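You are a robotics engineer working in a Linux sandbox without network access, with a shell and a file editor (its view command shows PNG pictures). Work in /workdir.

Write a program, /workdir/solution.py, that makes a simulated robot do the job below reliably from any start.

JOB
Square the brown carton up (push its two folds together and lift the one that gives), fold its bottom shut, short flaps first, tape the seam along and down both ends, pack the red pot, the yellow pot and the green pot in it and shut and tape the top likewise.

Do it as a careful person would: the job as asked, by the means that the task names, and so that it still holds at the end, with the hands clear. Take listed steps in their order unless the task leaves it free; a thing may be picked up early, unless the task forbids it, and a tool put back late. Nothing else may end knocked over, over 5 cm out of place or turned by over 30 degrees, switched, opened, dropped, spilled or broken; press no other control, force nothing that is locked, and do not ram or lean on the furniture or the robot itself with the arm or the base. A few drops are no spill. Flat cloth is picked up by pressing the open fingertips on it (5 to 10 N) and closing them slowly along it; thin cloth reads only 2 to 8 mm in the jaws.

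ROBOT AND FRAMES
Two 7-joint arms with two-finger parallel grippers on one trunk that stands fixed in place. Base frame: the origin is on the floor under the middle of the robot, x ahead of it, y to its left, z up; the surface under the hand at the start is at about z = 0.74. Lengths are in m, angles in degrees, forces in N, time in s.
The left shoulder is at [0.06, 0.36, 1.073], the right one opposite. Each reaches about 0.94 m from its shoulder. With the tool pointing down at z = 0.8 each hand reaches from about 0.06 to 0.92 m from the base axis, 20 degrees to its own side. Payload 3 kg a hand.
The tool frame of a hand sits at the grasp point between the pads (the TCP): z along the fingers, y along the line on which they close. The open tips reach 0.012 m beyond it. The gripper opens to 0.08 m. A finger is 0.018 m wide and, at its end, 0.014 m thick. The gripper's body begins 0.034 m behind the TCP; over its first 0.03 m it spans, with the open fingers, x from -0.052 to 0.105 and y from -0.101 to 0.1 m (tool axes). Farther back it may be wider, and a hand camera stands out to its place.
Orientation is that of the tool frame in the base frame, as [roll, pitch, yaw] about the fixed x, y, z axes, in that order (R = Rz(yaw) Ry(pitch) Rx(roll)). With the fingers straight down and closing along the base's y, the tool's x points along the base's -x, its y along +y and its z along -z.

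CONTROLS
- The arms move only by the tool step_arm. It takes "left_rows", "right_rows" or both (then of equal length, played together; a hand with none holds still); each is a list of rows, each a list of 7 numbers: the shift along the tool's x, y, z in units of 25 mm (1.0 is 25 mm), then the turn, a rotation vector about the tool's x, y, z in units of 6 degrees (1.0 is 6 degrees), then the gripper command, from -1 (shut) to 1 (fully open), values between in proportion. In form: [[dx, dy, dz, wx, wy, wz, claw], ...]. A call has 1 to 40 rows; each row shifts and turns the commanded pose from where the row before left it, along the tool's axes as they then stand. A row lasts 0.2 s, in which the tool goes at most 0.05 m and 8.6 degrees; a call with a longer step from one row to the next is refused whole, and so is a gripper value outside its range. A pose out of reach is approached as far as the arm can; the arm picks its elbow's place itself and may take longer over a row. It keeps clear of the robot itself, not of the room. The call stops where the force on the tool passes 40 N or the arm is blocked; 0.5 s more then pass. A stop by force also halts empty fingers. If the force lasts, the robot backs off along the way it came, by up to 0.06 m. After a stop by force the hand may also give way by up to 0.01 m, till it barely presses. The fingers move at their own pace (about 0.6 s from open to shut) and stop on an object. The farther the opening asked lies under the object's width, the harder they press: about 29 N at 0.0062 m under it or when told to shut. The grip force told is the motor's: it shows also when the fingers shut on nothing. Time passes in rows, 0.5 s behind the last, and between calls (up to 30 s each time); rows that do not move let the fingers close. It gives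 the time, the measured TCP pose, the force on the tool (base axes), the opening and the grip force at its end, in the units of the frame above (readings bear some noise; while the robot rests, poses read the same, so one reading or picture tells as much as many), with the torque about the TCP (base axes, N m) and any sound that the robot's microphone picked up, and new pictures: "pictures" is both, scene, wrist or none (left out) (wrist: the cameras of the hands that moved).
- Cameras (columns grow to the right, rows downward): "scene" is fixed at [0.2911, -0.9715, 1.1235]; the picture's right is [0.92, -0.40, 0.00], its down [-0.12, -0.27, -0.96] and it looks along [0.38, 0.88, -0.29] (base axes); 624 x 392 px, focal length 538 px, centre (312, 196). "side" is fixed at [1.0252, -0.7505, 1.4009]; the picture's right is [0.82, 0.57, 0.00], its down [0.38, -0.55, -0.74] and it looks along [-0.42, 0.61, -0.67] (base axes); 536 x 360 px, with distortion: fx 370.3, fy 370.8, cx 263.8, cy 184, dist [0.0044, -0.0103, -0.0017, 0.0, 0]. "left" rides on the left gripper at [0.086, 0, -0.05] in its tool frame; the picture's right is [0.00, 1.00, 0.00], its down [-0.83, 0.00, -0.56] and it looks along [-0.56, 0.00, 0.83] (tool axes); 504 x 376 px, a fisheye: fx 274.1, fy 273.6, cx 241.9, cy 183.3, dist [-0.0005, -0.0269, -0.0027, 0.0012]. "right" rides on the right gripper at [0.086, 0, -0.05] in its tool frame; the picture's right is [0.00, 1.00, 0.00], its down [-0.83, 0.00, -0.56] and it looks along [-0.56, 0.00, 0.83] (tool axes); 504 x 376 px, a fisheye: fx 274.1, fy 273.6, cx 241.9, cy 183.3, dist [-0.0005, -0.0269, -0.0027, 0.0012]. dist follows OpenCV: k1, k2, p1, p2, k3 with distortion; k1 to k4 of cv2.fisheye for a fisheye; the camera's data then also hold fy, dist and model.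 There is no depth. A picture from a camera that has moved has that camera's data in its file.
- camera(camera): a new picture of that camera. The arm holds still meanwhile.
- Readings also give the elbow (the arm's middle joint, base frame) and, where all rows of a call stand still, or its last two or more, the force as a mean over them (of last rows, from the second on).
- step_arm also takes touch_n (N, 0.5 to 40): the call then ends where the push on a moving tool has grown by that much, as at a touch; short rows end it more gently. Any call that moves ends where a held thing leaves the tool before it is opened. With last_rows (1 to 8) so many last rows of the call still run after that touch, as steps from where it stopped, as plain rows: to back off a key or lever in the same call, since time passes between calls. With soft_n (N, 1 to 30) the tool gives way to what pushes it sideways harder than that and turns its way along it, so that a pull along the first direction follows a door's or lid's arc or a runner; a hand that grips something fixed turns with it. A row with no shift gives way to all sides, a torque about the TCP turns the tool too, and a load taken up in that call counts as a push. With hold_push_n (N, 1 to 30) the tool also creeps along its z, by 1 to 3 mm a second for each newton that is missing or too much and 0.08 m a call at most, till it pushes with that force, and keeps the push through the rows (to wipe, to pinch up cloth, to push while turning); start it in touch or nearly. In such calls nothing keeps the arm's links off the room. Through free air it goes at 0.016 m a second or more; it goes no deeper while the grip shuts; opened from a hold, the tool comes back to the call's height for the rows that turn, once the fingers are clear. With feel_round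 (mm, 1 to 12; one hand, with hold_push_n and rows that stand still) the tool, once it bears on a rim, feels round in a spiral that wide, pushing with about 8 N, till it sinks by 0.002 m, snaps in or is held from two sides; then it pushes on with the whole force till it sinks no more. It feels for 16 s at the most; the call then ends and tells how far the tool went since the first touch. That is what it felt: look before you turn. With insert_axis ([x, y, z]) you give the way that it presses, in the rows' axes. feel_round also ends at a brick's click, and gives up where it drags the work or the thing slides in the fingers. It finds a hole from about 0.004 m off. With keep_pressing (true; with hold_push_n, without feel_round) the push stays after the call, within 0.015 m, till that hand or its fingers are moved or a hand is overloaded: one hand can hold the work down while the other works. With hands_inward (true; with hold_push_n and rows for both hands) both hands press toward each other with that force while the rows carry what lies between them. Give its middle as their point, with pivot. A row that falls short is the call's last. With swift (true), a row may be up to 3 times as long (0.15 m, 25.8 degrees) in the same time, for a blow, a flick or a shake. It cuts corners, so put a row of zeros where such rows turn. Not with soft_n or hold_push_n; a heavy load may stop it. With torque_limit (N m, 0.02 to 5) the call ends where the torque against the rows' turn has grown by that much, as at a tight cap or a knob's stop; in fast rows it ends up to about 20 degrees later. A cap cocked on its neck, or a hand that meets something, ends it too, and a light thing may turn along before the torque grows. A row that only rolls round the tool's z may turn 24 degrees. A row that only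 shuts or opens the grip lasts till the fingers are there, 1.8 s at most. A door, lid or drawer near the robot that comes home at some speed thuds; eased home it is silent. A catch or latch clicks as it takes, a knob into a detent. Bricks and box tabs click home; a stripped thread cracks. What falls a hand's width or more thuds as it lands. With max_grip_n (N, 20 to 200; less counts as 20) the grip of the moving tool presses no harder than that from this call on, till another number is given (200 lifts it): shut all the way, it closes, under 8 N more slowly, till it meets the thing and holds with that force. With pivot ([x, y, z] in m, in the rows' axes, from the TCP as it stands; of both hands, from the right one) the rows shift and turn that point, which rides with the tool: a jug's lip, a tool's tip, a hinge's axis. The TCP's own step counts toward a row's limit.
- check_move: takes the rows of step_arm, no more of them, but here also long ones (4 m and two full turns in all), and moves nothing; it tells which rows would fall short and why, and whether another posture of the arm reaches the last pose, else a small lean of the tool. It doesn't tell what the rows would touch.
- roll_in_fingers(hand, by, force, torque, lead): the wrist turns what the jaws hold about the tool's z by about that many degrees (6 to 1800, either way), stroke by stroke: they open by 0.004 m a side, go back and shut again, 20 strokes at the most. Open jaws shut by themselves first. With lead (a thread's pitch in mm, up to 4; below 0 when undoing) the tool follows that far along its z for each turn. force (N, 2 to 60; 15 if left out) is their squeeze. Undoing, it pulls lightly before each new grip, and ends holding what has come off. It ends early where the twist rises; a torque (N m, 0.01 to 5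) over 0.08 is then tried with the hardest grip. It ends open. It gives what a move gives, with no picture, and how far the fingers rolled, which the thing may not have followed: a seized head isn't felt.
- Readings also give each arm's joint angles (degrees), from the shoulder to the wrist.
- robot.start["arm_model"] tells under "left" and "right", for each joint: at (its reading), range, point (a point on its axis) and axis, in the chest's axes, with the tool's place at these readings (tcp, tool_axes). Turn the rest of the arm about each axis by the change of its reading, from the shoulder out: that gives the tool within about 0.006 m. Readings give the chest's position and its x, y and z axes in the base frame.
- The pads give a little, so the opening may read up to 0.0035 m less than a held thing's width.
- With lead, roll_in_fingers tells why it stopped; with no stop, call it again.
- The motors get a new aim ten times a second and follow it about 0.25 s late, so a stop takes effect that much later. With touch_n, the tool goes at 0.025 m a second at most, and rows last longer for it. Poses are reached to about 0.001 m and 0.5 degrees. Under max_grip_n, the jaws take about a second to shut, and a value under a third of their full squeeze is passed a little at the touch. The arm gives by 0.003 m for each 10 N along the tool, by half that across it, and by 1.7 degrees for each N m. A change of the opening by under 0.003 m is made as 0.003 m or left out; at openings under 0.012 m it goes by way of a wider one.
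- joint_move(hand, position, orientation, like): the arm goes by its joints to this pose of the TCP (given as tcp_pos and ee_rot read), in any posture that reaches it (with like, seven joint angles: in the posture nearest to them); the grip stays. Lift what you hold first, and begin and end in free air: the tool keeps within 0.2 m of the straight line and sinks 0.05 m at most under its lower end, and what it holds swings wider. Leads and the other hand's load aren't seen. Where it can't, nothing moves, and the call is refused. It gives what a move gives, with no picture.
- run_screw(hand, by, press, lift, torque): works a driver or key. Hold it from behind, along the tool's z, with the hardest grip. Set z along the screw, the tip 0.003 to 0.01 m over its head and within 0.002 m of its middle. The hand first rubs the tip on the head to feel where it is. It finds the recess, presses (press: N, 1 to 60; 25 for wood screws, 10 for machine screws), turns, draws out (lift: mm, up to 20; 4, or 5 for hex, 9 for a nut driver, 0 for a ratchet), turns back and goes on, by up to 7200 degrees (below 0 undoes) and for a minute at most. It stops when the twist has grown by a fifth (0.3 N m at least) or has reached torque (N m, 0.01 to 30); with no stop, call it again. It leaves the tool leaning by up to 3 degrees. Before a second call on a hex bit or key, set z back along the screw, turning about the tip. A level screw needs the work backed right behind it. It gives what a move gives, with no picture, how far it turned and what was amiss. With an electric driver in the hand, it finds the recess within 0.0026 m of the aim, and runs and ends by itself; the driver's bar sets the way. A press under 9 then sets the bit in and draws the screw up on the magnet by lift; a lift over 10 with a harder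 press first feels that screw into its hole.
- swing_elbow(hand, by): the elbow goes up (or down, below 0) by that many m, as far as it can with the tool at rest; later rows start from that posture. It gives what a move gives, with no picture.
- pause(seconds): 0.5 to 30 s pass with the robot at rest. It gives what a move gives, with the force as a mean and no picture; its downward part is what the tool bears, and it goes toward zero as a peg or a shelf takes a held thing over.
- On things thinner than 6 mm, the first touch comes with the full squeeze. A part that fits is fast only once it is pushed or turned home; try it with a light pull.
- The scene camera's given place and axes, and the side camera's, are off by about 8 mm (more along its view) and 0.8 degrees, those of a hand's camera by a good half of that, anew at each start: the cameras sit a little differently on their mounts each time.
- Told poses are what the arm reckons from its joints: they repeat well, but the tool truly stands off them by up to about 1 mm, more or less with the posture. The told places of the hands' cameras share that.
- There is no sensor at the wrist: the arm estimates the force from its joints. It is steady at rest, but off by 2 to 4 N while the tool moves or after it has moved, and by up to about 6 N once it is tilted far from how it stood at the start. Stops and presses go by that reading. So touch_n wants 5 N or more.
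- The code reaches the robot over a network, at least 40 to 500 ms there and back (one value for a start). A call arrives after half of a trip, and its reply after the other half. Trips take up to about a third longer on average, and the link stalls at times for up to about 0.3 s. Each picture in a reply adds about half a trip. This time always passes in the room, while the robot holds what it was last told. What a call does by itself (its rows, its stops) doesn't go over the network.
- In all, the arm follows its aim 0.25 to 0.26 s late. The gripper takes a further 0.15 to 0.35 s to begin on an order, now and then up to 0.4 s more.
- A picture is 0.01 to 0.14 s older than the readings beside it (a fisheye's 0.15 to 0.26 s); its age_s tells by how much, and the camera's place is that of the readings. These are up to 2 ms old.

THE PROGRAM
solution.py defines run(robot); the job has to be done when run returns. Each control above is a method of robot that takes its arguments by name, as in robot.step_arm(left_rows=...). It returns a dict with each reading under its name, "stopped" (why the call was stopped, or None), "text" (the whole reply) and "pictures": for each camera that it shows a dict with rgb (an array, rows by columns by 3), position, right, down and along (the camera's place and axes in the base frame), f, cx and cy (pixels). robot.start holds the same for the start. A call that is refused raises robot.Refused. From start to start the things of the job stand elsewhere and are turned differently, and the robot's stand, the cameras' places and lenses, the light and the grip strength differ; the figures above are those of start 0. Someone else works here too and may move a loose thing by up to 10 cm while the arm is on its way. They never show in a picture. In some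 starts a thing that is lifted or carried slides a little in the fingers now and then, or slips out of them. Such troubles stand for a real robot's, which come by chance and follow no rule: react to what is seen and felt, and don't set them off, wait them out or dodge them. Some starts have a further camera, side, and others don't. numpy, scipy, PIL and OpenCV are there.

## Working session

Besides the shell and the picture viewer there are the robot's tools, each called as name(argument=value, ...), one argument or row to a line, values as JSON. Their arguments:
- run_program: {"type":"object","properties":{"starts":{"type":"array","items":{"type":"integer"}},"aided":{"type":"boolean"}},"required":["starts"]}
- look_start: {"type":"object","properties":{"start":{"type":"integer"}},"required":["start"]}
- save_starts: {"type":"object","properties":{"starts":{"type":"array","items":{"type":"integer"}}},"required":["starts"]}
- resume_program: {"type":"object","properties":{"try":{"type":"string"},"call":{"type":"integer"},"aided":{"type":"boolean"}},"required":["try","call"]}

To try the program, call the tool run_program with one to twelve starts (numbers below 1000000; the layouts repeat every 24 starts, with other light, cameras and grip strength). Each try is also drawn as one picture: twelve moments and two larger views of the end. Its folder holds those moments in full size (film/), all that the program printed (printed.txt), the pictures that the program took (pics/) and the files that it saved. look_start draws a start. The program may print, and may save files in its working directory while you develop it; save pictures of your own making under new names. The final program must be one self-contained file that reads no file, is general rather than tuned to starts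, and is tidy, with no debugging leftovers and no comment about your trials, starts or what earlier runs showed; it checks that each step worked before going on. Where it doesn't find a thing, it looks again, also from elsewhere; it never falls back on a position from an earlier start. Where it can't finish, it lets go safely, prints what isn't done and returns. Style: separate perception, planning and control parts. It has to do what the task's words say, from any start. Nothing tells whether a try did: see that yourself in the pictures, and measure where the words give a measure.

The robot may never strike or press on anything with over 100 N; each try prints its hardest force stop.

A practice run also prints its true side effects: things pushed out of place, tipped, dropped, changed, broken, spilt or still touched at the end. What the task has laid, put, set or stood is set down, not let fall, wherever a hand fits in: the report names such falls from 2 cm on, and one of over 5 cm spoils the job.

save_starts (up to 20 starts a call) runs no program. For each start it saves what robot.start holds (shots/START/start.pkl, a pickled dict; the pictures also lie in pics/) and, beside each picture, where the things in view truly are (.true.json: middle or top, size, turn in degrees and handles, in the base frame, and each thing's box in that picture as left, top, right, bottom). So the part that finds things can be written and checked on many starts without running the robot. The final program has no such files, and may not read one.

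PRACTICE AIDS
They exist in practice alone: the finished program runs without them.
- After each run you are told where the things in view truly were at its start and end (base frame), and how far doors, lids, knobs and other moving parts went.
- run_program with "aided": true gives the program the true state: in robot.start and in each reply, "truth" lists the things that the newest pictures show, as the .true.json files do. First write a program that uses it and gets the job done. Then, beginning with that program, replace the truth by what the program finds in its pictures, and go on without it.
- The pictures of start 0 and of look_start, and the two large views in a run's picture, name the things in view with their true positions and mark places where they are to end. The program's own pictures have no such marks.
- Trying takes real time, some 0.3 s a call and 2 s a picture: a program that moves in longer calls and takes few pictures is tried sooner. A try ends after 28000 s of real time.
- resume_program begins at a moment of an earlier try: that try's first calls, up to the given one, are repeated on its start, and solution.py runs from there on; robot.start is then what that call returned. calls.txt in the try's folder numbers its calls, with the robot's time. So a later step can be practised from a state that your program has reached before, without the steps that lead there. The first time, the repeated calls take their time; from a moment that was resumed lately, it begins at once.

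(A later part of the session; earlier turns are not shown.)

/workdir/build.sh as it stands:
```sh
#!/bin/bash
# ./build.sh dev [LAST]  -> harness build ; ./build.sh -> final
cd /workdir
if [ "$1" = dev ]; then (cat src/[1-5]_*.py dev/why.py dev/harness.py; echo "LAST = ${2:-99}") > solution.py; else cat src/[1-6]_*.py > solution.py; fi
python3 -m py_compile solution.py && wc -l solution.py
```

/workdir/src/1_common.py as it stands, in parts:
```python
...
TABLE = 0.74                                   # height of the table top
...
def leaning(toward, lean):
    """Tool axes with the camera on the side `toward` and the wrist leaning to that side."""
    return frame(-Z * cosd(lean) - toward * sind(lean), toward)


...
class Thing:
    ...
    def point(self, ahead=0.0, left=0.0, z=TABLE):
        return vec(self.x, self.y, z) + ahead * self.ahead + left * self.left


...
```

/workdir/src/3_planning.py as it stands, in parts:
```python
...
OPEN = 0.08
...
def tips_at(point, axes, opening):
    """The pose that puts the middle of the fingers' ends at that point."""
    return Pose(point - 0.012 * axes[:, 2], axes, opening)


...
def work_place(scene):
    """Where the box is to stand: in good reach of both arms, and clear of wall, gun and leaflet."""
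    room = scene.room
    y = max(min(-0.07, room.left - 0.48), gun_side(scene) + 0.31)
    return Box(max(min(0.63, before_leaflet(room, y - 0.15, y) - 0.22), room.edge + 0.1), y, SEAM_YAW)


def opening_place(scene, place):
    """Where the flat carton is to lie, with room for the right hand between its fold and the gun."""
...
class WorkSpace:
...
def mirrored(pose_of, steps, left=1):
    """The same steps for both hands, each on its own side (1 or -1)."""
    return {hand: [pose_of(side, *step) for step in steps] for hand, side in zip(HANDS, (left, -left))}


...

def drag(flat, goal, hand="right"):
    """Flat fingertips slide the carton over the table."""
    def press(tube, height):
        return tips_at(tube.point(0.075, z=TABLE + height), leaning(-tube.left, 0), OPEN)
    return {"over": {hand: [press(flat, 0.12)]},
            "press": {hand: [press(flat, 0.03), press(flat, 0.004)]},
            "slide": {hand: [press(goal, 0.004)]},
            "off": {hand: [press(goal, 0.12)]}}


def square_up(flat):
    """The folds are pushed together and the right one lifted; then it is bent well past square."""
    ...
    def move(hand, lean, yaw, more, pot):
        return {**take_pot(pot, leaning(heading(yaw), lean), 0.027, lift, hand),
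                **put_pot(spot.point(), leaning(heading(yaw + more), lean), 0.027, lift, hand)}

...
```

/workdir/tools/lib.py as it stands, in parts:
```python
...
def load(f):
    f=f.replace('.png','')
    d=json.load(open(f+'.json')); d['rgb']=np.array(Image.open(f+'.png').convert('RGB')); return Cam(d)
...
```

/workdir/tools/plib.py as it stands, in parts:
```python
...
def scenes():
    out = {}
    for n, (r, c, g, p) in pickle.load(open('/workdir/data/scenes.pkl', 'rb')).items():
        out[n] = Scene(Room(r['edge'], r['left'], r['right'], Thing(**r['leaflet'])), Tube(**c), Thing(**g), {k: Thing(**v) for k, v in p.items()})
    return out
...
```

```bash
cd /workdir && cat src/4_control.py src/5_job.py dev/harness.py dev/why.py
```

```text
# ======================================================================================
# Control
# ======================================================================================

class Body:
    """Sends poses to the robot. Its rows act on the commanded pose, so that is kept here."""

    def __init__(self, robot):
        self.robot = robot
        self.readings = dict(robot.start)
        self.sounds = []
        self.aim = {hand: self.pose(hand, self.opening(hand)) for hand in HANDS}

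    def pose(self, hand, opening):
        axes = Rotation.from_euler("xyz", self.readings[hand + "_ee_rot"], degrees=True).as_matrix()
        return Pose(vec(*self.readings[hand + "_tcp_pos"]), axes, opening)

    def opening(self, hand):
        return self.readings[hand + "_opening"]

    def postures(self):
        return {hand: vec(*self.readings[hand + "_joint angles"]) for hand in HANDS}

    def lag(self, hand, offset=np.zeros(3)):
        """By how much a point that rides with the tool is held back from its aim."""
        aim, real = self.aim[hand], self.pose(hand, 0)
        return aim.point - real.point + (aim.axes - real.axes) @ offset

    def call(self, name, **arguments):
        try:
            reply = getattr(self.robot, name)(**arguments)
        except self.robot.Refused as refusal:
            raise Failure(f"the robot refused a move: {refusal}") from None
        self.readings.update(reply)
        self.sounds.append(str(reply.get("heard", "")))
        trouble = reply.get("stopped") or next((key for key in reply if "out of reach" in key), None)
        if trouble:
            self.aim = {hand: self.pose(hand, self.aim[hand].opening) for hand in HANDS}
            raise Failure(f"a move was cut short: {trouble}")
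        return reply

    def row(self, start, goal):
        shift = start.axes.T @ (goal.point - start.point) / 0.025
        twist = np.degrees(rotvec(start.axes.T @ goal.axes)) / 6
        return [*map(float, shift), *map(float, twist), float(np.clip(goal.opening / 0.04 - 1, -1, 1))]

    def move(self, ways, step=0.03, turn_step=8.0, rest=1):
        """Follows the ways by so many metres and degrees a row, then rests for some rows."""
        paths = subdivide(self.aim, ways, step, turn_step)
        paths = {hand: [self.aim[hand], *path, *path[-1:] * rest] for hand, path in paths.items()}
        for first in range(0, len(next(iter(paths.values()))) - 1, 40):
            parts = {hand: path[first:first + 41] for hand, path in paths.items()}
            self.aim.update({hand: part[-1] for hand, part in parts.items()})
            self.call("step_arm", **{hand + "_rows": [self.row(*pair) for pair in zip(part, part[1:])]
                                     for hand, part in parts.items()})

    def grip(self, hand, opening):
        self.move({hand: [shifted(self.aim[hand], 0, opening)]}, rest=4)

    def swing(self, hand, pose, posture):
        """Goes to the pose by the joints; the grip stays."""
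        before, self.aim[hand] = self.aim[hand], pose._replace(opening=self.aim[hand].opening)
        try:
            self.call("joint_move", hand=hand, position=pose.point.tolist(), like=posture.tolist(),
                      orientation=Rotation.from_matrix(pose.axes).as_euler("xyz", degrees=True).tolist())
        except Failure:
            if apart(self.pose(hand, 0).point, before.point) < 0.003:
                self.aim[hand] = before
            raise

    def picture(self, hand):
        return self.call("camera", camera=hand)["pictures"][hand]


# ======================================================================================
# The job
# ======================================================================================

class Job:
    """The steps of the job. Each looks first, acts, and raises Failure unless it worked."""

    def __init__(self, robot):
        self.body = Body(robot)
        self.planner = Planner(robot.start)
        self.mounts = {hand: np.zeros(6) for hand in HANDS}
        self.scene = self.place = None
        self.gun_home = None            # where the gun lay, while the right hand has it
        self.packed = []

    # ---- getting about ----

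    def enter(self, ways, touched=(), load=(), apart_till=None):
        """Brings the hands to the first poses of the ways, in postures that can follow them."""
        score, tracks = self.planner.postures(ways, self.body.postures(), self.scene, touched, load, apart_till)
        if score < -0.1:
            raise Failure("the arms cannot reach it")
        waiting = list(ways)
        while waiting:
            routes = ((hand, self.planner.route(hand, self.body.postures(), tracks[hand][0], self.scene, load))
                      for hand in waiting)
            hand, route = next(((hand, route) for hand, route in routes if route), (None, None))
            if not route:
                raise Failure("the arms find no free way")
            for posture in route[:-1]:
                self.body.swing(hand, Pose(*self.planner.arms[hand].chain(posture)[:2], 0), posture)
            self.body.swing(hand, ways[hand][0], route[-1])
            waiting.remove(hand)
        self.body.move({hand: way[:1] for hand, way in ways.items()})

    def stand_off(self, *hands):
        ways = {hand: way for hand, way in stand_off(self.place).items() if hand in (hands or HANDS)
                and np.linalg.norm(way[0].point - self.body.aim[hand].point) > 0.001}
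        if ways:
            self.enter(ways)

    def best_of(self, makers, name, good=0.4):
        """Of these makers of a manoeuvre on a pot, the first that is easy, else the best."""
        best, best_score = None, -0.05
        around = obstacles(self.scene, but=[name, "table"])
        for make in makers:
            ways = joined(make(self.scene.pots[name]))
            if all(self.planner.hand_gap(way, around) > 0.003 for way in ways.values()):
                score, _ = self.planner.postures(ways, self.body.postures(), self.scene, [name])
                if score > best_score:
                    best, best_score = make, score
                if score > good:
                    break
        return best

    # ---- looking ----

    def view(self, hand):
        return View(self.body.picture(hand), self.mounts[hand])

    def view_from(self, hand, poses):
        """A view from the first of the poses that the hand gets to easily, if there is one."""
        for pose in poses:
            if self.planner.postures({hand: [pose]}, self.body.postures(), self.scene)[0] > 0.5:
                self.enter({hand: [pose]})
                return [self.view(hand)]
        return []

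    def search_views(self, near):
        """More and more views of the table: from the hands' waiting places, from afar, from close by."""
        self.stand_off()
        views = [self.view(hand) for hand in HANDS]
        yield views
        self.enter(overview(0.05))
        views = views + [self.view(hand) for hand in HANDS]
        yield views
        for hand, azimuth in (("left", 100), ("right", -100), ("left", 180)):
            self.stand_off()
            views = views + self.view_from(hand, views_of(near.point(), azimuth, 25, 0.4))
            yield views

    def look_for(self, what, find, near):
        for views in self.search_views(near):
            found = find(views)
            if found:
                return found
        raise Failure(f"the {what} is not to be seen")

    def see_carton(self, *guesses):
        self.scene.carton = self.look_for(
            "carton", lambda views: find_carton(views, guesses or [self.scene.carton], self.scene.room), self.scene.carton)
        return self.scene.carton

    def see_pot(self, colour):
        self.scene.pots[colour] = self.look_for(
            colour + " pot", lambda views: find_pot(views, colour, self.scene), self.scene.pots.get(colour, self.place))

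    def see_gun(self):
        self.scene.gun = self.look_for("tape gun", lambda views: find_gun(views, self.scene.room), self.scene.gun or self.place)

    def approach_carton(self, make):
        """Brings the hands to the start of a manoeuvre on the carton, which must still be there."""
        for _ in range(3):
            plan = make(self.scene.carton)
            ways = joined(plan)
            self.enter(ways, ["carton"])
            if overlap([self.view(hand) for hand in ways], self.scene.carton.solids(), ["card", "orange"], self.scene.room) > 0.85:
                return plan
            self.see_carton()
        raise Failure("the carton does not stay in its place")

    def grasp_pot(self, colour, make):
        """Looks at the pot from right above it, then grips and lifts it. Gives the plan and the hand."""
        ways = joined(make(self.scene.pots[colour]))
        hand, = ways
        self.enter(ways, [colour])
        pot = find_pot([self.view(hand)], colour, self.scene)
        if pot is None or apart(pot.point(), self.scene.pots[colour].point()) > 0.006:
            raise Failure(f"the {colour} pot has moved")
        plan = make(pot)
        self.body.move(plan["grip"], 0.025)
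        self.body.grip(hand, 0)
        self.check_pot_held(hand, colour)
        del self.scene.pots[colour]
        self.body.move(plan["lift"], 0.025)
        self.check_pot_held(hand, colour)
        return plan, hand

    def check_pot_held(self, hand, colour):
        if not 0.047 < self.body.opening(hand) < 0.059:
            raise Failure(f"the {colour} pot is not in the hand")

    # ---- the steps ----

    def survey(self):
        """Finds the room and the things, and learns the cameras' mounts from views all round."""
        views = []
        for forward in (0.0, 0.08, -0.08):
            self.body.move(overview(forward), 0.04)
            views += [self.view(hand) for hand in HANDS]
            room = find_room(views)
            self.scene = Scene(room, find_carton(views, [Tube(room.edge + 0.2, (room.left + room.right) / 2 + 0.1, -90)],
                                                 room, 0.28, 60, 0.75), find_gun(views, room))
            if self.scene.carton and self.scene.gun:
                break
        else:
            raise Failure("the flat carton or the tape gun is not to be seen")
        self.place = work_place(self.scene)
        for hand, side, ahead in (("left", 1, -0.15), ("right", -1, 0.28)):
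            target = self.scene.carton.point(ahead)
            target[0] = min(target[0], 0.7)
            toward = yaw_of(self.planner.arms[hand].pivots[0] - target)
            for aside, tilt, distance in ((-75, 30, 0.38), (75, 34, 0.34), (0, 22, 0.3)):
                views += self.view_from(hand, views_of(target, toward + side * aside, tilt, distance))
            self.stand_off(hand)
        self.scene, _ = calibrate(views, self.scene, list(self.mounts.values()))
        self.scene.room = find_room(views)
        self.scene.pots = {colour: pot for colour in POTS if (pot := find_pot(views, colour, self.scene))}
        self.scene, agreement = calibrate(views, self.scene, list(self.mounts.values()))
        if agreement < 0.88:
            raise Failure("the pictures do not agree with each other")
        self.place = work_place(self.scene)

    def clear_pots(self):
        """Puts aside the pots that stand where the carton is to be worked on."""
        space = WorkSpace(opening_place(self.scene, self.place), self.place)
        for _ in range(8):
            for colour in POTS:
                self.see_pot(colour)
            make = None
            for colour, spot in itertools.islice(parkings(self.scene, space), 8):
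                make = self.best_of(parking_moves(self.scene, colour, spot), colour) or False
                if make:
                    break
            if make is None:
                return
            if not make:
                raise Failure("the pots cannot be put aside")
            plan, hand = self.grasp_pot(colour, make)
            self.body.move(joined(plan, ["carry", "lower"]), 0.025)
            self.check_pot_held(hand, colour)
            self.body.move(plan["set"], 0.005)
            self.body.grip(hand, 0.068)
            self.body.move(plan["off"])
            self.scene.pots[colour] = spot
        raise Failure("the pots stay in the way")

    def place_flat(self):
        """Slides the flat carton to where both hands have room at its folds."""
        for _ in range(5):
            flat, goal = self.see_carton(), opening_place(self.scene, self.place)
            if apart(flat.point(), goal.point()) < 0.012 and abs(flat.yaw - goal.yaw) < 4:
                return
            plan = self.approach_carton(lambda carton: drag(carton, goal))
            self.body.move(plan["press"], 0.015)
            self.body.move(plan["slide"], 0.01, 3)
            self.body.move(plan["off"])
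            self.scene.carton = goal
        raise Failure("the flat carton does not slide into place")

    def square_up(self):
        plan = self.approach_carton(square_up)
        self.body.move(plan["beside"], 0.02)
        self.body.move(plan["lift"], 0.005)
        self.body.move(plan["ease"], 0.012, rest=0)
        self.body.move(plan["straddle"])
        self.body.move(plan["raise"], 0.008, 3)
        self.body.move(plan["release"], 0.005, rest=0)
        self.body.move(plan["aside"], rest=0)
        self.body.move(plan["bend"], 0.008, 3)
        self.body.move(plan["back"], 0.008, rest=0)
        self.body.move(plan["off"])
        self.scene.carton = replace(self.scene.carton, skew=75)
        if self.see_carton(*(replace(self.scene.carton, skew=skew) for skew in (75, 45, 15))).skew < 62:
            raise Failure("the carton did not open")

    def stand_up(self):
        self.stand_off("left")
        plan = self.approach_carton(lambda tube: stand_up(tube, self.place))
        self.body.move(plan["reach"])
        self.body.grip("right", 0)
        self.body.move(plan["swing"], 0.03, 6, rest=0)
        self.body.move(plan["set"], 0.008)
        self.body.grip("right", 0.03)
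        self.body.move(plan["off"])
        self.scene.carton = replace(self.place, skew=self.scene.carton.skew)
        self.see_carton()

    def fold_short_flaps(self):
        plan = self.approach_carton(fold_short_flaps)
        self.body.move(plan["beside"], rest=0)
        self.body.move(plan["fold"], 0.007)
        self.body.move(plan["bend"], 0.007)
        self.body.move(plan["off"], 0.015)
        self.scene.carton = replace(self.scene.carton, skew=88, short_flaps=(92, 92))
        if min(self.see_carton().short_flaps) < 70:
            raise Failure("a short flap sprang back")

    def fold_long_flaps(self):
        plan = self.approach_carton(fold_long_flaps)
        self.body.move(plan["beside"], 0.02, rest=0)
        self.body.move(plan["fold"], 0.008, 4)
        self.body.move(plan["off"], 0.02)
        self.scene.carton = replace(self.scene.carton, skew=90, long_flaps=(45, 45))
        if min(self.see_carton().long_flaps) < 30:
            raise Failure("a long flap sprang back")

    def take_gun(self):
        plan = handle_gun(self.scene.gun)
        self.enter(joined(plan, ["over", "grip", "lift"]), ["gun"])
        gun = find_gun([self.view("right")], self.scene.room)
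        if gun is None or apart(gun.point(), self.scene.gun.point()) > 0.01 or abs(wrap(gun.yaw - self.scene.gun.yaw)) > 5:
            self.see_gun()
            raise Failure("the tape gun has moved")
        plan = handle_gun(gun)
        self.body.move(plan["grip"], 0.025)
        self.body.grip("right", 0)
        self.check_gun_held()
        self.view("right")
        self.gun_home, self.scene.gun = gun, None
        self.body.move(plan["lift"])
        self.view("right")
        self.check_gun_held()

    def check_gun_held(self):
        if not 0.018 < self.body.opening("right") < 0.03:
            raise Failure("the tape gun is not in the hand")

    def put_gun_back(self):
        plan = handle_gun(self.gun_home)
        self.enter(joined(plan, ["lift", "lower", "set", "off"]), load=GUN_BALLS)
        self.view("right")
        self.body.move(plan["lower"], rest=0)
        self.body.move(plan["set"], 0.005)
        self.body.grip("right", 0.06)
        self.scene.gun, self.gun_home = self.gun_home, None
        self.body.move(plan["off"])

    def tape(self):
        self.take_gun()
        hold = self.approach_carton(hold_flaps)
        self.body.move(hold["near"], 0.02, rest=0)
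        self.body.move(hold["press"], 0.008)
        box = self.scene.carton = replace(self.scene.carton, long_flaps=(90, 90))
        plan = lay_tape(box)
        self.enter(joined(plan), ["carton"], GUN_BALLS, apart_till=12)
        self.view("right"); self.view("left")
        self.body.move(plan["ready"], 0.02)
        self.body.move(plan["far"], 0.004)
        self.body.move(joined(plan, ["rise", "begin"]), 0.005)
        self.body.move(hold["off"], rest=0)
        hold = hold_box(box)
        self.body.move(plan["seam"], 0.015)
        self.enter(joined(hold), ["carton"])
        self.body.move(hold["near"], rest=0)
        self.body.move(hold["press"], 0.005)
        self.body.move(joined(plan, ["round", "near"]), 0.005, 6)
        self.body.move(plan["down"], 0.005)
        self.body.move(plan["cut"], 0.004, 3)
        self.body.move(plan["off"], 0.012)
        self.body.move(hold["off"])
        self.stand_off("left")
        self.put_gun_back()
        self.see_carton()

    def turn_over(self):
        plan = self.approach_carton(turn_over)
        self.body.move(plan["beside"])
        self.body.move(plan["clamp"], 0.005)
        self.body.move(plan["lift"], 0.015)
        self.body.move(plan["turn"], 0.015, 6)
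        self.body.move(plan["set"], 0.01)
        self.body.move(plan["off"], 0.015)
        box = self.scene.carton
        self.scene.carton = Box(box.x, box.y, box.yaw, closed_below=True)
        self.see_carton()

    def spread_long_flaps(self):
        plan = self.approach_carton(spread_long_flaps)
        self.body.move(plan["inside"], 0.02)
        self.body.move(plan["bend"], 0.01)
        self.body.move(plan["off"], 0.02)
        self.scene.carton = replace(self.scene.carton, long_flaps=(-53, -53))
        if max(self.see_carton().long_flaps) > -42:
            raise Failure("a long flap does not stay open")

    def pack(self, colour):
        self.see_pot(colour)
        make = self.best_of(fetching_moves(self.scene.carton, len(self.packed)), colour)
        if not make:
            raise Failure(f"the {colour} pot cannot be reached")
        _, hand = self.grasp_pot(colour, make)
        plan = packing_move(self.scene.carton, len(self.packed))
        self.enter(joined(plan), ["carton"], POT_BALLS)
        self.check_pot_held(hand, colour)
        self.view(hand)
        self.body.move(plan["lower"], 0.015)
        self.body.move(plan["set"], 0.004)
        self.body.grip(hand, 0.068)
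        self.body.move(plan["off"], 0.02)
        self.view(hand)
        self.packed.append(colour)

    def steps(self):
        def shutting(end):
            return [(f"fold the short {end} flaps", self.fold_short_flaps),
                    (f"fold the long {end} flaps", self.fold_long_flaps), (f"tape the {end}", self.tape)]
        return [("find the things", self.survey), ("put the pots aside", self.clear_pots),
                ("lay the carton ready", self.place_flat), ("square the carton up", self.square_up),
                ("stand it on end", self.stand_up), *shutting("bottom"), ("turn it over", self.turn_over),
                ("open its top", self.spread_long_flaps),
                *[(f"pack the {colour} pot", functools.partial(self.pack, colour)) for colour in POTS],
                *shutting("top")]


# ---------------- DEV HARNESS ----------------
import pickle, glob, time, traceback, os
np.set_printoptions(precision=4, suppress=True, linewidth=200)
LOG = []
def log(*a):
    with open('log.txt', 'a') as f: print(*a, file=f)
def fmt(t):
    if t is None: return 'None'
    return type(t).__name__[0] + '(' + ' '.join(('%.4f' if k in 'xy' else '%.1f') % v if np.isscalar(v) else '/'.join('%.0f' % a for a in v) for k, v in vars(t).items()) + ')'
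TRUTH = {}; COUNT = [0]; JOB = []
_call = Body.call
def call(self, name, **a):
    COUNT[0] += 1
    try: r = _call(self, name, **a)
    except Failure as f:
        log('  #%d FAIL %s %s' % (COUNT[0], name, f)); raise
    for t in r.get('truth') or []: TRUTH[t['name']] = t
    if name != 'camera':
        hs = [h for h in HANDS if h + '_rows' in a or a.get('hand') == h]
        import inspect
        fr = next((f for f in inspect.stack()[1:] if f.frame.f_locals.get('self').__class__ is Job), None)
        src = (fr.code_context[0].strip().replace('self.body.', '')[:44] if fr else '')
        log('  #%d %.0fs %-44s' % (COUNT[0], r['clock'], src), *['%s lag%s F%s o%.1f' % (h[0], (self.lag(h) * 1000).round(1), np.round(r[h + '_wrist_force']), self.opening(h) * 1000) for h in hs],
            ('roller%s' % (self.lag('right', ROLLER_IN_HAND) * 1000).round(1)) if JOB and JOB[0].gun_home else '', r.get('heard', ''), *(['q', self.postures()[hs[0]].round(), 'dq%.0f' % np.abs(self.postures()[hs[0]] - a['like']).max()] if name == 'joint_move' else []))
    else: log('  #%d camera %s' % (COUNT[0], a['camera']))
    return r
Body.call = call
def truth_text():
    T = TRUTH; c = T.get('brown carton'); o = ''
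    if c: o += ' front %s yaw %s tilt %s' % (c['centre'], c['yaw'], c['tilt'])
    for end in ('top', 'bottom'):
        k = ['brown carton %s %s flap' % (w, end) for w in ('front', 'back')]
        if all(x in T for x in k):
            m = (vec(*T[k[0]]['pivot']) + vec(*T[k[1]]['pivot'])) / 2
            if m[2] > 0.83: o += ' M %s' % m
    return o + ' ' + ' '.join(sorted(''.join(w[0] for w in n.split()[2:4]) + '=%.0f' % t['now'] for n, t in T.items() if 'now' in t and 'left wall' not in n and 'back wall' not in n))
def spy(name, show):
    f = globals()[name]
    def g(*a, **k):
        r = f(*a, **k); log('    ' + name, show(r, *a)); return r
    globals()[name] = g
spy('find_carton', lambda r, *a: fmt(r) + ' |' + truth_text())
spy('find_pot', lambda r, v, c, *a: c + ' ' + fmt(r) + ' | %s' % TRUTH.get(c + ' pot', {}).get('centre'))
spy('find_gun', lambda r, *a: fmt(r) + ' | %s %s' % (TRUTH.get('red tape gun', {}).get('handles'), TRUTH.get('red tape gun', {}).get('yaw')))
spy('overlap', lambda r, *a: '%.3f' % r)
spy('calibrate', lambda r, *a: '%.3f %s' % (r[1], [(m * 1000).round(1) for m in a[2]]))
_enter = Job.enter
def enter(self, ways, touched=(), load=(), apart_till=None):
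    s, tr = self.planner.postures(ways, self.body.postures(), self.scene, touched, load, apart_till)
    if s < 0.3: log('    low score %.2f' % s, why(self.planner, ways, tr, self.scene, touched, load, self.body.postures()) if tr else '')
    return _enter(self, ways, touched, load, apart_till)
Job.enter = enter
_view = Job.view
def view(self, hand):
    pic = self.body.picture(hand); v = View(pic, self.mounts[hand])
    pickle.dump((hand, {k: x for k, x in pic.items() if k != 'rgb'}, self.mounts[hand].copy(), pack(self), dict(TRUTH), self.body.pose(hand, 0)._asdict()), open('view%03d.pkl' % COUNT[0], 'wb'))
    return v
Job.view = view
def flat_(o):
    if isinstance(o, (Thing, Room, Scene)): return ('@', type(o).__name__, {k: flat_(v) for k, v in vars(o).items()})
    if isinstance(o, Pose): return ('@', 'Pose', o._asdict())
    if isinstance(o, dict): return {k: flat_(v) for k, v in o.items()}
    return o
def unflat(o):
    if isinstance(o, tuple) and len(o) == 3 and isinstance(o[0], str) and o[0] == '@': return globals()[o[1]](**{k: unflat(v) for k, v in o[2].items()})
    if isinstance(o, dict): return {k: unflat(v) for k, v in o.items()}
    return o
def pack(job): return flat_({**{k: v for k, v in vars(job).items() if k not in ('body', 'planner')}, 'aim': job.body.aim})
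def run(robot):
    first = 0
    if robot.start['clock'] > 0:
        for f in sorted(glob.glob('/workdir/runs/*/state*.pkl'), reverse=True):
            k, n, clock, pos, st, start = pickle.load(open(f, 'rb'))
            if abs(clock - robot.start['clock']) < 2.5 and np.abs(pos - np.r_[robot.start['left_tcp_pos'], robot.start['right_tcp_pos']]).max() < 0.0006: break
        else: raise SystemExit('no state')
        robot.start.update({k: v for k, v in start.items() if k not in robot.start})
        job = Job(robot); st = unflat(st); job.body.aim = st.pop('aim'); vars(job).update(st); first = k; COUNT[0] = n
    else: job = Job(robot)
    JOB.append(job); start = {k: robot.start[k] for k in ('arm_model', 'chest axes', 'chest position')}
    for k, (name, step) in enumerate(job.steps()):
        if k < first: continue
        if k > LAST: break
        r = job.body.readings
        pickle.dump((k, COUNT[0], r['clock'], np.r_[r['left_tcp_pos'], r['right_tcp_pos']], pack(job), start), open('state%02d.pkl' % k, 'wb'))
        log('== %d %s call %d' % (k, name, COUNT[0]))
        try: job.attempt(step) if hasattr(job, 'attempt') else step()
        except Failure as f:
            log('FAILED', k, name, f); print('FAILED', k, name, f); return
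        except Exception:
            log(traceback.format_exc()); print(traceback.format_exc()[-600:]); return
    log('== done'); print('done', COUNT[0], 'calls')
def why(P, ways, tr, sc, touched=(), load=(), now=None):
    paths = subdivide({h: w[0] for h, w in ways.items()}, ways, 0.04, 12); o = []
    names = {**{k: v for k, v in loose_solids(sc).items()}, 'fixed': fixed_solids(sc.room)}
    for h, t in tr.items():
        A = P.arms[h]; B = A.balls(t); m = np.minimum(t - A.low, A.high - t)
        r = [A.solve(q[None], p, 0) for q, p in zip(t, paths[h])]; miss = np.array([x[1][0] for x in r]); mob = np.array([x[2][0] for x in r])
        if m.min() < 11: o.append('%s j%d m%.0f@%d' % (h[0], m.min(0).argmin() + 1, m.min(), m.min(1).argmin()))
        if miss.max() > 7e-4: o.append('%s miss%.3f@%d' % (h[0], miss.max(), miss.argmax()))
        if mob.min() < 0.035: o.append('%s mob%.3f@%d' % (h[0], mob.min(), mob.argmin()))
        for k, v in names.items():
            if not (k in touched and k != 'carton'):
                g = Obstacles(v).gap(B[:, :, None, :])
                if g.min() < 0.018: o.append('%s link%d-%s %.3f@%d' % (h[0], g.min(0).argmin(), k, g.min(), g.min(1).argmin()))
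            if k not in touched and k != 'table':
                g = np.array([Obstacles(v).gap(hand_balls(*p, load)[:, None]) for p in paths[h]])
                if g.min() < 0.005: o.append('%s hand%d-%s %.3f@%d' % (h[0], g.min(0).argmin(), k, g.min(), g.min(1).argmin()))
    Bs = [P.arms[h].all_balls(tr[h] if h in tr else now[h][None], load if h in tr else ()) for h in HANDS]
    n = len(Arm.RADII); g = min(gap_between(Bs[0][:, :n], Bs[1]).min(), gap_between(Bs[0], Bs[1][:, :n]).min())
    if g < 0.018: o.append('arms %.3f' % g)
    return '[' + ', '.join(o) + ' /%d]' % len(next(iter(paths.values())))
```

```bash
cd /workdir && python3 - <<'E'
import re
p='src/3_planning.py'; s=open(p).read()
a=s.index('def drag('); b=s.index('def square_up(')
s=s[:a]+'''def drag(flat, goal):
    """Flat fingertips on both ends of the carton slide it over the table."""
    def press(side, tube, height):
        tip = tube.point(0.075 - side * 0.12, z=TABLE + 0.0103 - side * 0.0016 + height)
        return tips_at(tip, leaning(-side * tube.ahead, 0), 0.05)

    phases = {"over": [(flat, 0.11)], "near": [(flat, 0.01)], "press": [(flat, -0.001)],
              "slide": [(goal, -0.001)], "off": [(goal, 0.11)]}
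    return {name: mirrored(press, steps) for name, steps in phases.items()}


'''+s[b:]
open(p,'w').write(s)
p='src/5_job.py'; s=open(p).read()
s=s.replace('''            self.body.move(plan["press"], 0.015)
            self.body.move(plan["slide"], 0.01, 3)''','''            self.body.move(plan["near"], rest=0)
            self.body.move(plan["press"], 0.004)
            self.body.move(plan["slide"], 0.01, 3)''')
open(p,'w').write(s)
E
./build.sh dev
```

```text
1822 solution.py
```

resume_program(
  try="048_start0",
  call=85,
  aided=true,
)

```text
start 0: the program crashed; ended at 141 s after 0 calls; force stops 0; side effects: none; picture: runs/049_start0/film.png
truly, at the start (base frame, m): brown carton middle [0.647, -0.251, 0.742], turned -72.0 degrees; red pot middle [0.556, -0.072, 0.76], turned -54.0 degrees; brown carton inside top [0.605, -0.264, 0.818], turned -72.0 degrees; yellow pot middle [0.594, 0.06, 0.76], turned -157.0 degrees; green pot middle [0.672, -0.059, 0.76], turned -122.0 degrees; brown carton back bottom flap middle [0.608, -0.42, 0.751], turned to 0.0 degrees (shut 90.0, open 0.0); brown carton front bottom flap middle [0.563, -0.277, 0.742], turned to 0.0 degrees (shut 90.0, open 0.0); brown carton right bottom flap middle [0.622, -0.453, 0.744], turned to -0.0 degrees (shut 90.0, open 0.0); brown carton left bottom flap middle [0.556, -0.243, 0.748], turned to 0.0 degrees (shut 90.0, open 0.0); brown carton back wall middle [0.693, -0.394, 0.751], turned to 178.0 degrees (shut 90.0, open 0.0); brown carton right wall middle [0.703, -0.427, 0.744], turned to 2.0 degrees (shut 90.0, open 0.0); brown carton left wall middle [0.637, -0.217, 0.748], turned to 2.0 degrees (shut 90.0, open 0.0); red tape gun middle [0.675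, -0.592, 0.769], turned 22.0 degrees; brown carton back top flap middle [0.777, -0.367, 0.751], turned to 0.0 degrees (shut 90.0, open 0.0); brown carton front top flap middle [0.732, -0.224, 0.742], turned to 0.0 degrees (shut 90.0, open 0.0); brown carton right top flap middle [0.784, -0.401, 0.744], turned to -0.0 degrees (shut 90.0, open 0.0)
truly, at the end (base frame, m): brown carton middle [0.647, -0.251, 0.742], turned -72.0 degrees; red pot middle [0.524, 0.21, 0.76], turned -54.0 degrees; brown carton inside top [0.605, -0.264, 0.818], turned -72.0 degrees; yellow pot middle [0.614, 0.18, 0.76], turned -157.0 degrees; green pot middle [0.795, 0.105, 0.76], turned -121.0 degrees; brown carton left bottom flap middle [0.556, -0.243, 0.748], turned to 0.0 degrees (shut 90.0, open 0.0); brown carton front bottom flap middle [0.563, -0.277, 0.742], turned to 0.0 degrees (shut 90.0, open 0.0); brown carton left wall middle [0.637, -0.217, 0.748], turned to 2.0 degrees (shut 90.0, open 0.0); brown carton left top flap middle [0.718, -0.192, 0.748], turned to 0.0 degrees (shut 90.0, open 0.0)
truly, parts that move: brown carton back bottom flap turns from 90 (shut) to 0 (open) degrees: 0 at the start, 0 to 0 on the way, 0 at the end; brown carton front bottom flap turns from 90 (shut) to 0 (open) degrees: 0 at the start, 0 to 0 on the way, 0 at the end; brown carton right bottom flap turns from 90 (shut) to 0 (open) degrees: -0 at the start, -0 to -0 on the way, -0 at the end; brown carton left bottom flap turns from 90 (shut) to 0 (open) degrees: 0 at the start, 0 to 0 on the way, 0 at the end; brown carton back wall turns from 90 (shut) to 0 (open) degrees: 178 at the start, 178 to 178 on the way, 178 at the end; brown carton right wall turns from 90 (shut) to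 0 (open) degrees: 2 at the start, 2 to 2 on the way, 2 at the end; brown carton left wall turns from 90 (shut) to 0 (open) degrees: 2 at the start, 2 to 2 on the way, 2 at the end; brown carton back top flap turns from 90 (shut) to 0 (open) degrees: 0 at the start, 0 to 0 on the way, 0 at the end
no state
```

```bash
cd /workdir && ls runs/048_start0 runs/049_start0; tail -12 runs/048_start0/calls.txt | cut -c1-200; python3 -c "
import pickle,glob
for f in sorted(glob.glob('runs/048_start0/state*.pkl')):
    k,n,clock,pos,st,start=pickle.load(open(f,'rb')); print(k,n,clock,pos)
"; cat runs/049_start0/printed.txt
```

```text
runs/048_start0:
calls.txt
film
film.png
log.txt
pics
printed.txt
solution.py
state00.pkl
state01.pkl
state02.pkl
view002.pkl
view003.pkl
view006.pkl
view009.pkl
view012.pkl
view017.pkl
view020.pkl
view023.pkl
view026.pkl
view027.pkl
view028.pkl
view029.pkl
view030.pkl
view031.pkl
view034.pkl
view044.pkl
view045.pkl
view046.pkl
view047.pkl
view048.pkl
view049.pkl
view052.pkl
view062.pkl
view063.pkl
view064.pkl
view065.pkl
view066.pkl
view067.pkl
view070.pkl
view080.pkl
view081.pkl
view082.pkl
view083.pkl
view084.pkl
view085.pkl
view086.pkl
view087.pkl
view090.pkl

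runs/049_start0:
calls.txt
film
film.png
pics
printed.txt
solution.py
80 136.8 s camera
81 137.5 s camera
82 138.3 s camera
83 138.9 s camera
84 139.7 s camera
85 140.3 s camera
86 141.1 s camera
87 141.8 s camera
88 144.6 s joint_move
89 146.0 s step_arm
90 146.4 s camera
91 149.4 s step_arm
0 0 0.0 [ 0.5735  0.1107  1.005   0.458  -0.3966  0.9768]
1 25 47.0 [ 0.5336  0.0426  1.1555  0.5337 -0.2326  1.1551]
2 85 136.3 [ 0.5332  0.0426  1.1555  0.5336 -0.2326  1.1551]
no state
```

```bash
cd /workdir && python3 - <<'E'
p='dev/harness.py'; s=open(p).read()
s=s.replace("if abs(clock - robot.start['clock']) < 2.5 and","if -1 < robot.start['clock'] - clock < 12 and")
open(p,'w').write(s)
E
./build.sh dev
```

```text
1822 solution.py
```

resume_program(
  try="048_start0",
  call=85,
  aided=true,
)

```text
start 0: the program ran to its end; ended at 142 s after 2 calls; force stops 0; side effects: none; picture: runs/050_start0/film.png
truly, at the start (base frame, m): brown carton middle [0.647, -0.251, 0.742], turned -72.0 degrees; red pot middle [0.556, -0.072, 0.76], turned -54.0 degrees; brown carton inside top [0.605, -0.264, 0.818], turned -72.0 degrees; yellow pot middle [0.594, 0.06, 0.76], turned -157.0 degrees; green pot middle [0.672, -0.059, 0.76], turned -122.0 degrees; brown carton back bottom flap middle [0.608, -0.42, 0.751], turned to 0.0 degrees (shut 90.0, open 0.0); brown carton front bottom flap middle [0.563, -0.277, 0.742], turned to 0.0 degrees (shut 90.0, open 0.0); brown carton right bottom flap middle [0.622, -0.453, 0.744], turned to -0.0 degrees (shut 90.0, open 0.0); brown carton left bottom flap middle [0.556, -0.243, 0.748], turned to 0.0 degrees (shut 90.0, open 0.0); brown carton back wall middle [0.693, -0.394, 0.751], turned to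 178.0 degrees (shut 90.0, open 0.0); brown carton right wall middle [0.703, -0.427, 0.744], turned to 2.0 degrees (shut 90.0, open 0.0); brown carton left wall middle [0.637, -0.217, 0.748], turned to 2.0 degrees (shut 90.0, open 0.0); red tape gun middle [0.675, -0.592, 0.769], turned 22.0 degrees; brown carton back top flap middle [0.777, -0.367, 0.751], turned to 0.0 degrees (shut 90.0, open 0.0); brown carton front top flap middle [0.732, -0.224, 0.742], turned to 0.0 degrees (shut 90.0, open 0.0); brown carton right top flap middle [0.784, -0.401, 0.744], turned to -0.0 degrees (shut 90.0, open 0.0)
truly, at the end (base frame, m): brown carton middle [0.647, -0.251, 0.742], turned -72.0 degrees; red pot middle [0.524, 0.21, 0.76], turned -54.0 degrees; brown carton inside top [0.605, -0.264, 0.818], turned -72.0 degrees; yellow pot middle [0.614, 0.18, 0.76], turned -157.0 degrees; green pot middle [0.795, 0.105, 0.76], turned -121.0 degrees; brown carton left bottom flap middle [0.556, -0.243, 0.748], turned to 0.0 degrees (shut 90.0, open 0.0); brown carton front bottom flap middle [0.563, -0.277, 0.742], turned to 0.0 degrees (shut 90.0, open 0.0); brown carton left wall middle [0.637, -0.217, 0.748], turned to 2.0 degrees (shut 90.0, open 0.0); brown carton left top flap middle [0.718, -0.192, 0.748], turned to 0.0 degrees (shut 90.0, open 0.0)
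truly, parts that move: brown carton back bottom flap turns from 90 (shut) to 0 (open) degrees: 0 at the start, 0 to 0 on the way, 0 at the end; brown carton front bottom flap turns from 90 (shut) to 0 (open) degrees: 0 at the start, 0 to 0 on the way, 0 at the end; brown carton right bottom flap turns from 90 (shut) to 0 (open) degrees: -0 at the start, -0 to -0 on the way, -0 at the end; brown carton left bottom flap turns from 90 (shut) to 0 (open) degrees: 0 at the start, 0 to 0 on the way, 0 at the end; brown carton back wall turns from 90 (shut) to 0 (open) degrees: 178 at the start, 178 to 178 on the way, 178 at the end; brown carton right wall turns from 90 (shut) to 0 (open) degrees: 2 at the start, 2 to 2 on the way, 2 at the end; brown carton left wall turns from 90 (shut) to 0 (open) degrees: 2 at the start, 2 to 2 on the way, 2 at the end; brown carton back top flap turns from 90 (shut) to 0 (open) degrees: 0 at the start, 0 to 0 on the way, 0 at the end
FAILED 2 lay the carton ready the arms cannot reach it
```

```bash
cd /workdir && cat runs/050_start0/log.txt; cat tools/plib.py | head -60; cat /tmp/t5.py
```

```text
== 2 lay the carton ready call 85
  #86 camera left
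  #87 camera right
    overlap 0.977
    find_carton T(0.6480 -0.2507 -72.5 2.2) | front [0.647, -0.251, 0.742] yaw -72.0 tilt 0 fb=0 lb=0 lt=0
    low score -7.78 [l j2 m11@3, l miss0.009@4, l mob0.000@0 /12]
FAILED 2 lay the carton ready the arms cannot reach it
import pickle, os, glob, json, sys, time
for f in sorted(glob.glob('/workdir/src/[1-5]_*.py')): exec(compile(open(f).read(), f, 'exec'))
from PIL import Image
np.set_printoptions(precision=4, suppress=True, linewidth=200)
def survey(n):
    d = pickle.load(open(f'/workdir/data/survey{n}.pkl', 'rb'))
    mounts = {h: np.zeros(6) for h in HANDS}
    return [View(p, mounts[h]) for h, p in d['views']], mounts, d
SURVEYS = [n for n in range(24) if os.path.exists(f'/workdir/data/survey{n}.pkl')]
def truths(T):
    o = {}
    if 'brown carton' in T: c = T['brown carton']; o['carton'] = Tube(*c['centre'][:2], c['yaw'])
    for k in POTS:
        if k + ' pot' in T: o[k] = Thing(*T[k + ' pot']['centre'][:2])
    if 'red tape gun' in T: g = T['red tape gun']; o['gun'] = Thing(*g['handles'][0][:2], g['yaw'])
    if 'leaflet' in T:
        l = T['leaflet']; yaw = wrap(l['yaw'] + 90, 180); o['leaflet'] = Thing(*(vec(*l['centre']) - 0.0965 * heading(yaw))[:2], yaw)
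    return o
def draw(view, solids, k=2, reach=3):
    im = np.clip(view.image * (150, 165, 170), 0, 255).astype(np.uint8); im = cv2.resize(im, None, fx=k, fy=k, interpolation=cv2.INTER_CUBIC)
    if solids:
        w, px, nr = outline_samples(view, solids)
        if len(px):
            sh, ok = find_edges(view, px, nr, reach)
            for p, o, s in zip(px, ok, sh): cv2.circle(im, tuple(((p + .5) * k * 4 - 2).round().astype(int)), 4, (0, 0, 255) if o and abs(s) < 1 else (255, 0, 255) if o else (0, 0, 0), -1, cv2.LINE_AA, 2)
    return im
def classes(view):
    im = np.zeros(view.image.shape, np.uint8)
    for k, c in dict(table=(60, 90, 160), card=(150, 110, 60), red=(255, 0, 0), yellow=(255, 255, 0), green=(0, 255, 0), orange=(255, 140, 0), white=(255, 255, 255)).items(): im[view.masks[k]] = c
    return im
def grid(ims, cols, f='/workdir/v/s.png', scale=1):
    ims = list(ims) + [0 * ims[0]] * (-len(ims) % cols)
    M = np.vstack([np.hstack(ims[i:i + cols]) for i in range(0, len(ims), cols)])
    if scale != 1: M = cv2.resize(M, None, fx=scale, fy=scale, interpolation=cv2.INTER_AREA)
    Image.fromarray(M).save(f)
def scenes():
    out = {}
    for n, (r, c, g, p) in pickle.load(open('/workdir/data/scenes.pkl', 'rb')).items():
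        out[n] = Scene(Room(r['edge'], r['left'], r['right'], Thing(**r['leaflet'])), Tube(**c), Thing(**g), {k: Thing(**v) for k, v in p.items()})
    return out
def why(P, ways, tr, sc, touched=(), load=(), now=None):
    paths = subdivide({h: w[0] for h, w in ways.items()}, ways, 0.04, 12); o = []
    names = {**{k: v for k, v in loose_solids(sc).items()}, 'fixed': fixed_solids(sc.room)}
    for h, t in tr.items():
        A = P.arms[h]; B = A.balls(t); m = np.minimum(t - A.low, A.high - t)
        r = [A.solve(q[None], p, 0) for q, p in zip(t, paths[h])]; miss = np.array([x[1][0] for x in r]); mob = np.array([x[2][0] for x in r])
        if m.min() < 11: o.append('%s j%d m%.0f@%d' % (h[0], m.min(0).argmin() + 1, m.min(), m.min(1).argmin()))
        if miss.max() > 7e-4: o.append('%s miss%.3f@%d' % (h[0], miss.max(), miss.argmax()))
        if mob.min() < 0.035: o.append('%s mob%.3f@%d' % (h[0], mob.min(), mob.argmin()))
        for k, v in names.items():
            if not (k in touched and k != 'carton'):
                g = Obstacles(v).gap(B[:, :, None, :])
                if g.min() < 0.018: o.append('%s link%d-%s %.3f@%d' % (h[0], g.min(0).argmin(), k, g.min(), g.min(1).argmin()))
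            if k not in touched and k != 'table':
                g = np.array([Obstacles(v).gap(hand_balls(*p, load)[:, None]) for p in paths[h]])
                if g.min() < 0.005: o.append('%s hand%d-%s %.3f@%d' % (h[0], g.min(0).argmin(), k, g.min(), g.min(1).argmin()))
    Bs = [P.arms[h].all_balls(tr[h] if h in tr else now[h][None], load if h in tr else ()) for h in HANDS]
    n = len(Arm.RADII); g = min(gap_between(Bs[0][:, :n], Bs[1]).min(), gap_between(Bs[0], Bs[1][:, :n]).min())
    if g < 0.018: o.append('arms %.3f' % g)
    return '[' + ', '.join(o) + ' /%d]' % len(next(iter(paths.values())))
exec(open('/workdir/tools/plib.py').read())
S=scenes(); sel=[int(a) for a in sys.argv[1].split(',')] if len(sys.argv)>1 else list(S)
for n in sel:
    sc=S[n]; st=pickle.load(open(f'/workdir/data/survey{n}.pkl','rb'))['start']; P=Planner(st); t0=time.time()
    now={h:vec(*st[h+'_joint angles']) for h in HANDS}; out=[]
    def do(tag,man,touched=(),load=(),phases=None,keep=None):
        ways=joined(man,phases); s,tr=P.postures(ways,now,sc,touched,load); r=''
        for h in tr:
            rt=P.route(h,now,tr[h][0],sc,load); r+='X' if rt is None else str(len(rt)); now[h]=tr[h][0]
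        for h in tr: now[h]=tr[h][-1]
        out.append('%s %.1f/%s '%(tag,s,r)+why(P,ways,tr,sc,touched,load,now) if s<0.17 or 'X' in r else '')
        return tr
    def home(): do('home',{'a':stand_off(place)})
    def first(tag,gen,touched):
        best=None
        for k,man in enumerate(gen):
            if min(P.hand_gap(w,obstacles(sc,[*touched,'table'])) for w in joined(man).values())<0.004: continue
            if P.hand_gap(joined(man,['over','grip','lift'])['left'],obstacles(sc,[touched[0],'table']))<0.004: continue
            s,_=P.postures(joined(man),now,sc,touched)
            if best is None or s>best[0]: best=(s,man,k)
            if s>0.35: break
        if best is None: out.append(tag+' NONE')
        else: do(tag+'#%d'%best[2],best[1],touched)
    place=work_place(sc); flat=opening_place(sc,place); space=WorkSpace(flat,place); home()
    for k in range(6):
        try: pr=next(parkings(sc,space),None)
        except Failure: out.append('NOSPOT'); break
        if pr is None: break
        c,sp=pr; first('park-'+c,parking_moves(sc,c,sp),[c]); sc.pots[c]=sp
    out.append('%d: '%k+' '.join('%.2f,%.2f'%(p.x-sc.room.edge,sc.room.left-p.y) for p in sc.pots.values()))
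    home(); do('drag',drag(sc.carton,flat),['carton']); sc.carton=flat; home()
    do('square',square_up(flat),['carton']); sc.carton=replace(flat,skew=75); home()
    do('stand',stand_up(sc.carton,place),['carton']); sc.carton=place; home()
    def close(k):
        do('short'+k,fold_short_flaps(sc.carton),['carton']); sc.carton=replace(sc.carton,short_flaps=(90,90))
        do('long'+k,fold_long_flaps(sc.carton),['carton']); sc.carton=replace(sc.carton,long_flaps=(45,45)); home()
        sc.carton=replace(sc.carton,long_flaps=(90,90))
        do('gun',handle_gun(sc.gun),['gun']); g=sc.gun; sc.gun=None; do('tape'+k,lay_tape(sc.carton),['carton'],GUN_BALLS); do('gunb',handle_gun(g),[],GUN_BALLS,['lift','lower','set']); sc.gun=g;  home()
        do('hold'+k,hold_flaps(sc.carton),['carton']); do('holdb'+k,hold_box(sc.carton),['carton']); home()
    close('1'); do('flip',turn_over(sc.carton),['carton']); sc.carton=replace(place,closed_below=True); home()
    do('spread',spread_long_flaps(sc.carton),['carton']); sc.carton=replace(sc.carton,long_flaps=(-53,-53)); home()
    for i,c in enumerate(POTS): first('pack-'+c,packing_moves(sc.pots[c],sc.carton,i),[c,'carton']); del sc.pots[c]
    close('2')
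    print(n,'M %.2f %.2f flat %.2f %.2f %.0fs'%(place.x,place.y,flat.x,flat.y,time.time()-t0),' | '.join(o for o in out if o),flush=True)
```

```bash
cd /workdir && python3 - <<'E'
p='src/3_planning.py'; s=open(p).read()
a=s.index('def drag('); b=s.index('def square_up(')
s=s[:a]+'''def drag(flat, goal):
    """Flat fingertips on the carton's middle slide it over the table."""
    def press(tube, height):
        return tips_at(tube.point(0.09, z=TABLE + 0.0119 + height), leaning(-tube.left, 0), OPEN)

    phases = {"over": [press(flat, 0.11)], "near": [press(flat, 0.01)], "press": [press(flat, -0.002)],
              "slide": [press(goal, -0.002)], "off": [press(goal, 0.11)]}
    return {name: {"right": way} for name, way in phases.items()}


'''+s[b:]
open(p,'w').write(s)
E
./build.sh dev; python3 - <<'E'
exec(open('/workdir/tools/plib.py').read())
for n,sc in scenes().items():
    pl=work_place(sc); f=opening_place(sc,pl); c=sc.carton
    print(n,'carton %.2f %.2f %.0f -> %.2f %.2f'%(c.x,c.y,c.yaw,f.x,f.y),'edge %.2f left %.2f gun %.2f %.2f %.0f'%(sc.room.edge,sc.room.left,sc.gun.x,sc.gun.y,sc.gun.yaw),'leaf %.2f %.2f %.0f'%(sc.room.leaflet.x,sc.room.leaflet.y,sc.room.leaflet.yaw))
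E
```

```text
1821 solution.py
0 carton 0.65 -0.25 -72 -> 0.63 -0.15 edge 0.48 left 0.38 gun 0.60 -0.64 22 leaf 0.88 -0.22 -3
1 carton 0.74 -0.13 -88 -> 0.67 -0.08 edge 0.58 left 0.38 gun 0.69 -0.49 -10 leaf 1.03 -0.33 9
2 carton 0.70 -0.13 -111 -> 0.63 -0.12 edge 0.53 left 0.43 gun 0.72 -0.64 22 leaf 0.98 -0.17 3
3 carton 0.60 -0.16 -111 -> 0.62 -0.12 edge 0.34 left 0.43 gun 0.54 -0.60 -2 leaf 0.80 -0.26 -6
4 carton 0.70 -0.24 -86 -> 0.63 -0.15 edge 0.48 left 0.38 gun 0.67 -0.66 0 leaf 0.90 -0.19 -12
5 carton 0.69 -0.18 -78 -> 0.63 -0.15 edge 0.48 left 0.38 gun 0.69 -0.60 -6 leaf 0.95 -0.23 -10
6 carton 0.62 -0.14 -90 -> 0.63 -0.09 edge 0.43 left 0.43 gun 0.55 -0.59 10 leaf 0.90 -0.23 -0
7 carton 0.72 -0.15 -90 -> 0.63 -0.12 edge 0.53 left 0.43 gun 0.65 -0.59 10 leaf 1.00 -0.23 -0
8 carton 0.72 -0.05 -90 -> 0.63 -0.08 edge 0.53 left 0.53 gun 0.65 -0.49 10 leaf 1.00 -0.13 0
9 carton 0.68 -0.17 -109 -> 0.63 -0.15 edge 0.48 left 0.38 gun 0.60 -0.64 10 leaf 0.95 -0.28 0
10 carton 0.67 -0.20 -112 -> 0.63 -0.15 edge 0.48 left 0.38 gun 0.61 -0.59 3 leaf 0.86 -0.27 14
11 carton 0.59 -0.12 -93 -> 0.63 -0.00 edge 0.43 left 0.48 gun 0.56 -0.55 30 leaf 0.89 -0.24 1
12 carton 0.73 -0.13 -71 -> 0.66 -0.12 edge 0.57 left 0.48 gun 0.70 -0.53 12 leaf 1.08 -0.17 -0
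14 carton 0.67 -0.08 -87 -> 0.63 -0.12 edge 0.48 left 0.53 gun 0.73 -0.48 -7 leaf 0.88 -0.02 3
15 carton 0.68 -0.22 -94 -> 0.63 -0.15 edge 0.48 left 0.38 gun 0.70 -0.68 20 leaf 0.92 -0.16 6
16 carton 0.62 -0.22 -85 -> 0.63 -0.20 edge 0.53 left 0.33 gun 0.72 -0.64 16 leaf 0.99 -0.22 -9
17 carton 0.67 -0.17 -92 -> 0.63 -0.12 edge 0.43 left 0.43 gun 0.57 -0.57 -3 leaf 0.84 -0.19 -10
18 carton 0.71 -0.12 -89 -> 0.63 -0.10 edge 0.48 left 0.43 gun 0.60 -0.56 14 leaf 0.90 -0.35 3
19 carton 0.76 -0.15 -86 -> 0.63 -0.11 edge 0.53 left 0.43 gun 0.70 -0.52 17 leaf 1.01 -0.25 -5
20 carton 0.57 -0.12 -94 -> 0.63 -0.07 edge 0.43 left 0.48 gun 0.61 -0.50 13 leaf 0.91 -0.21 7
21 carton 0.67 -0.21 -115 -> 0.63 -0.15 edge 0.48 left 0.38 gun 0.62 -0.58 14 leaf 0.94 -0.17 -11
23 carton 0.67 -0.17 -115 -> 0.63 -0.12 edge 0.48 left 0.43 gun 0.66 -0.60 29 leaf 0.95 -0.18 -4
```

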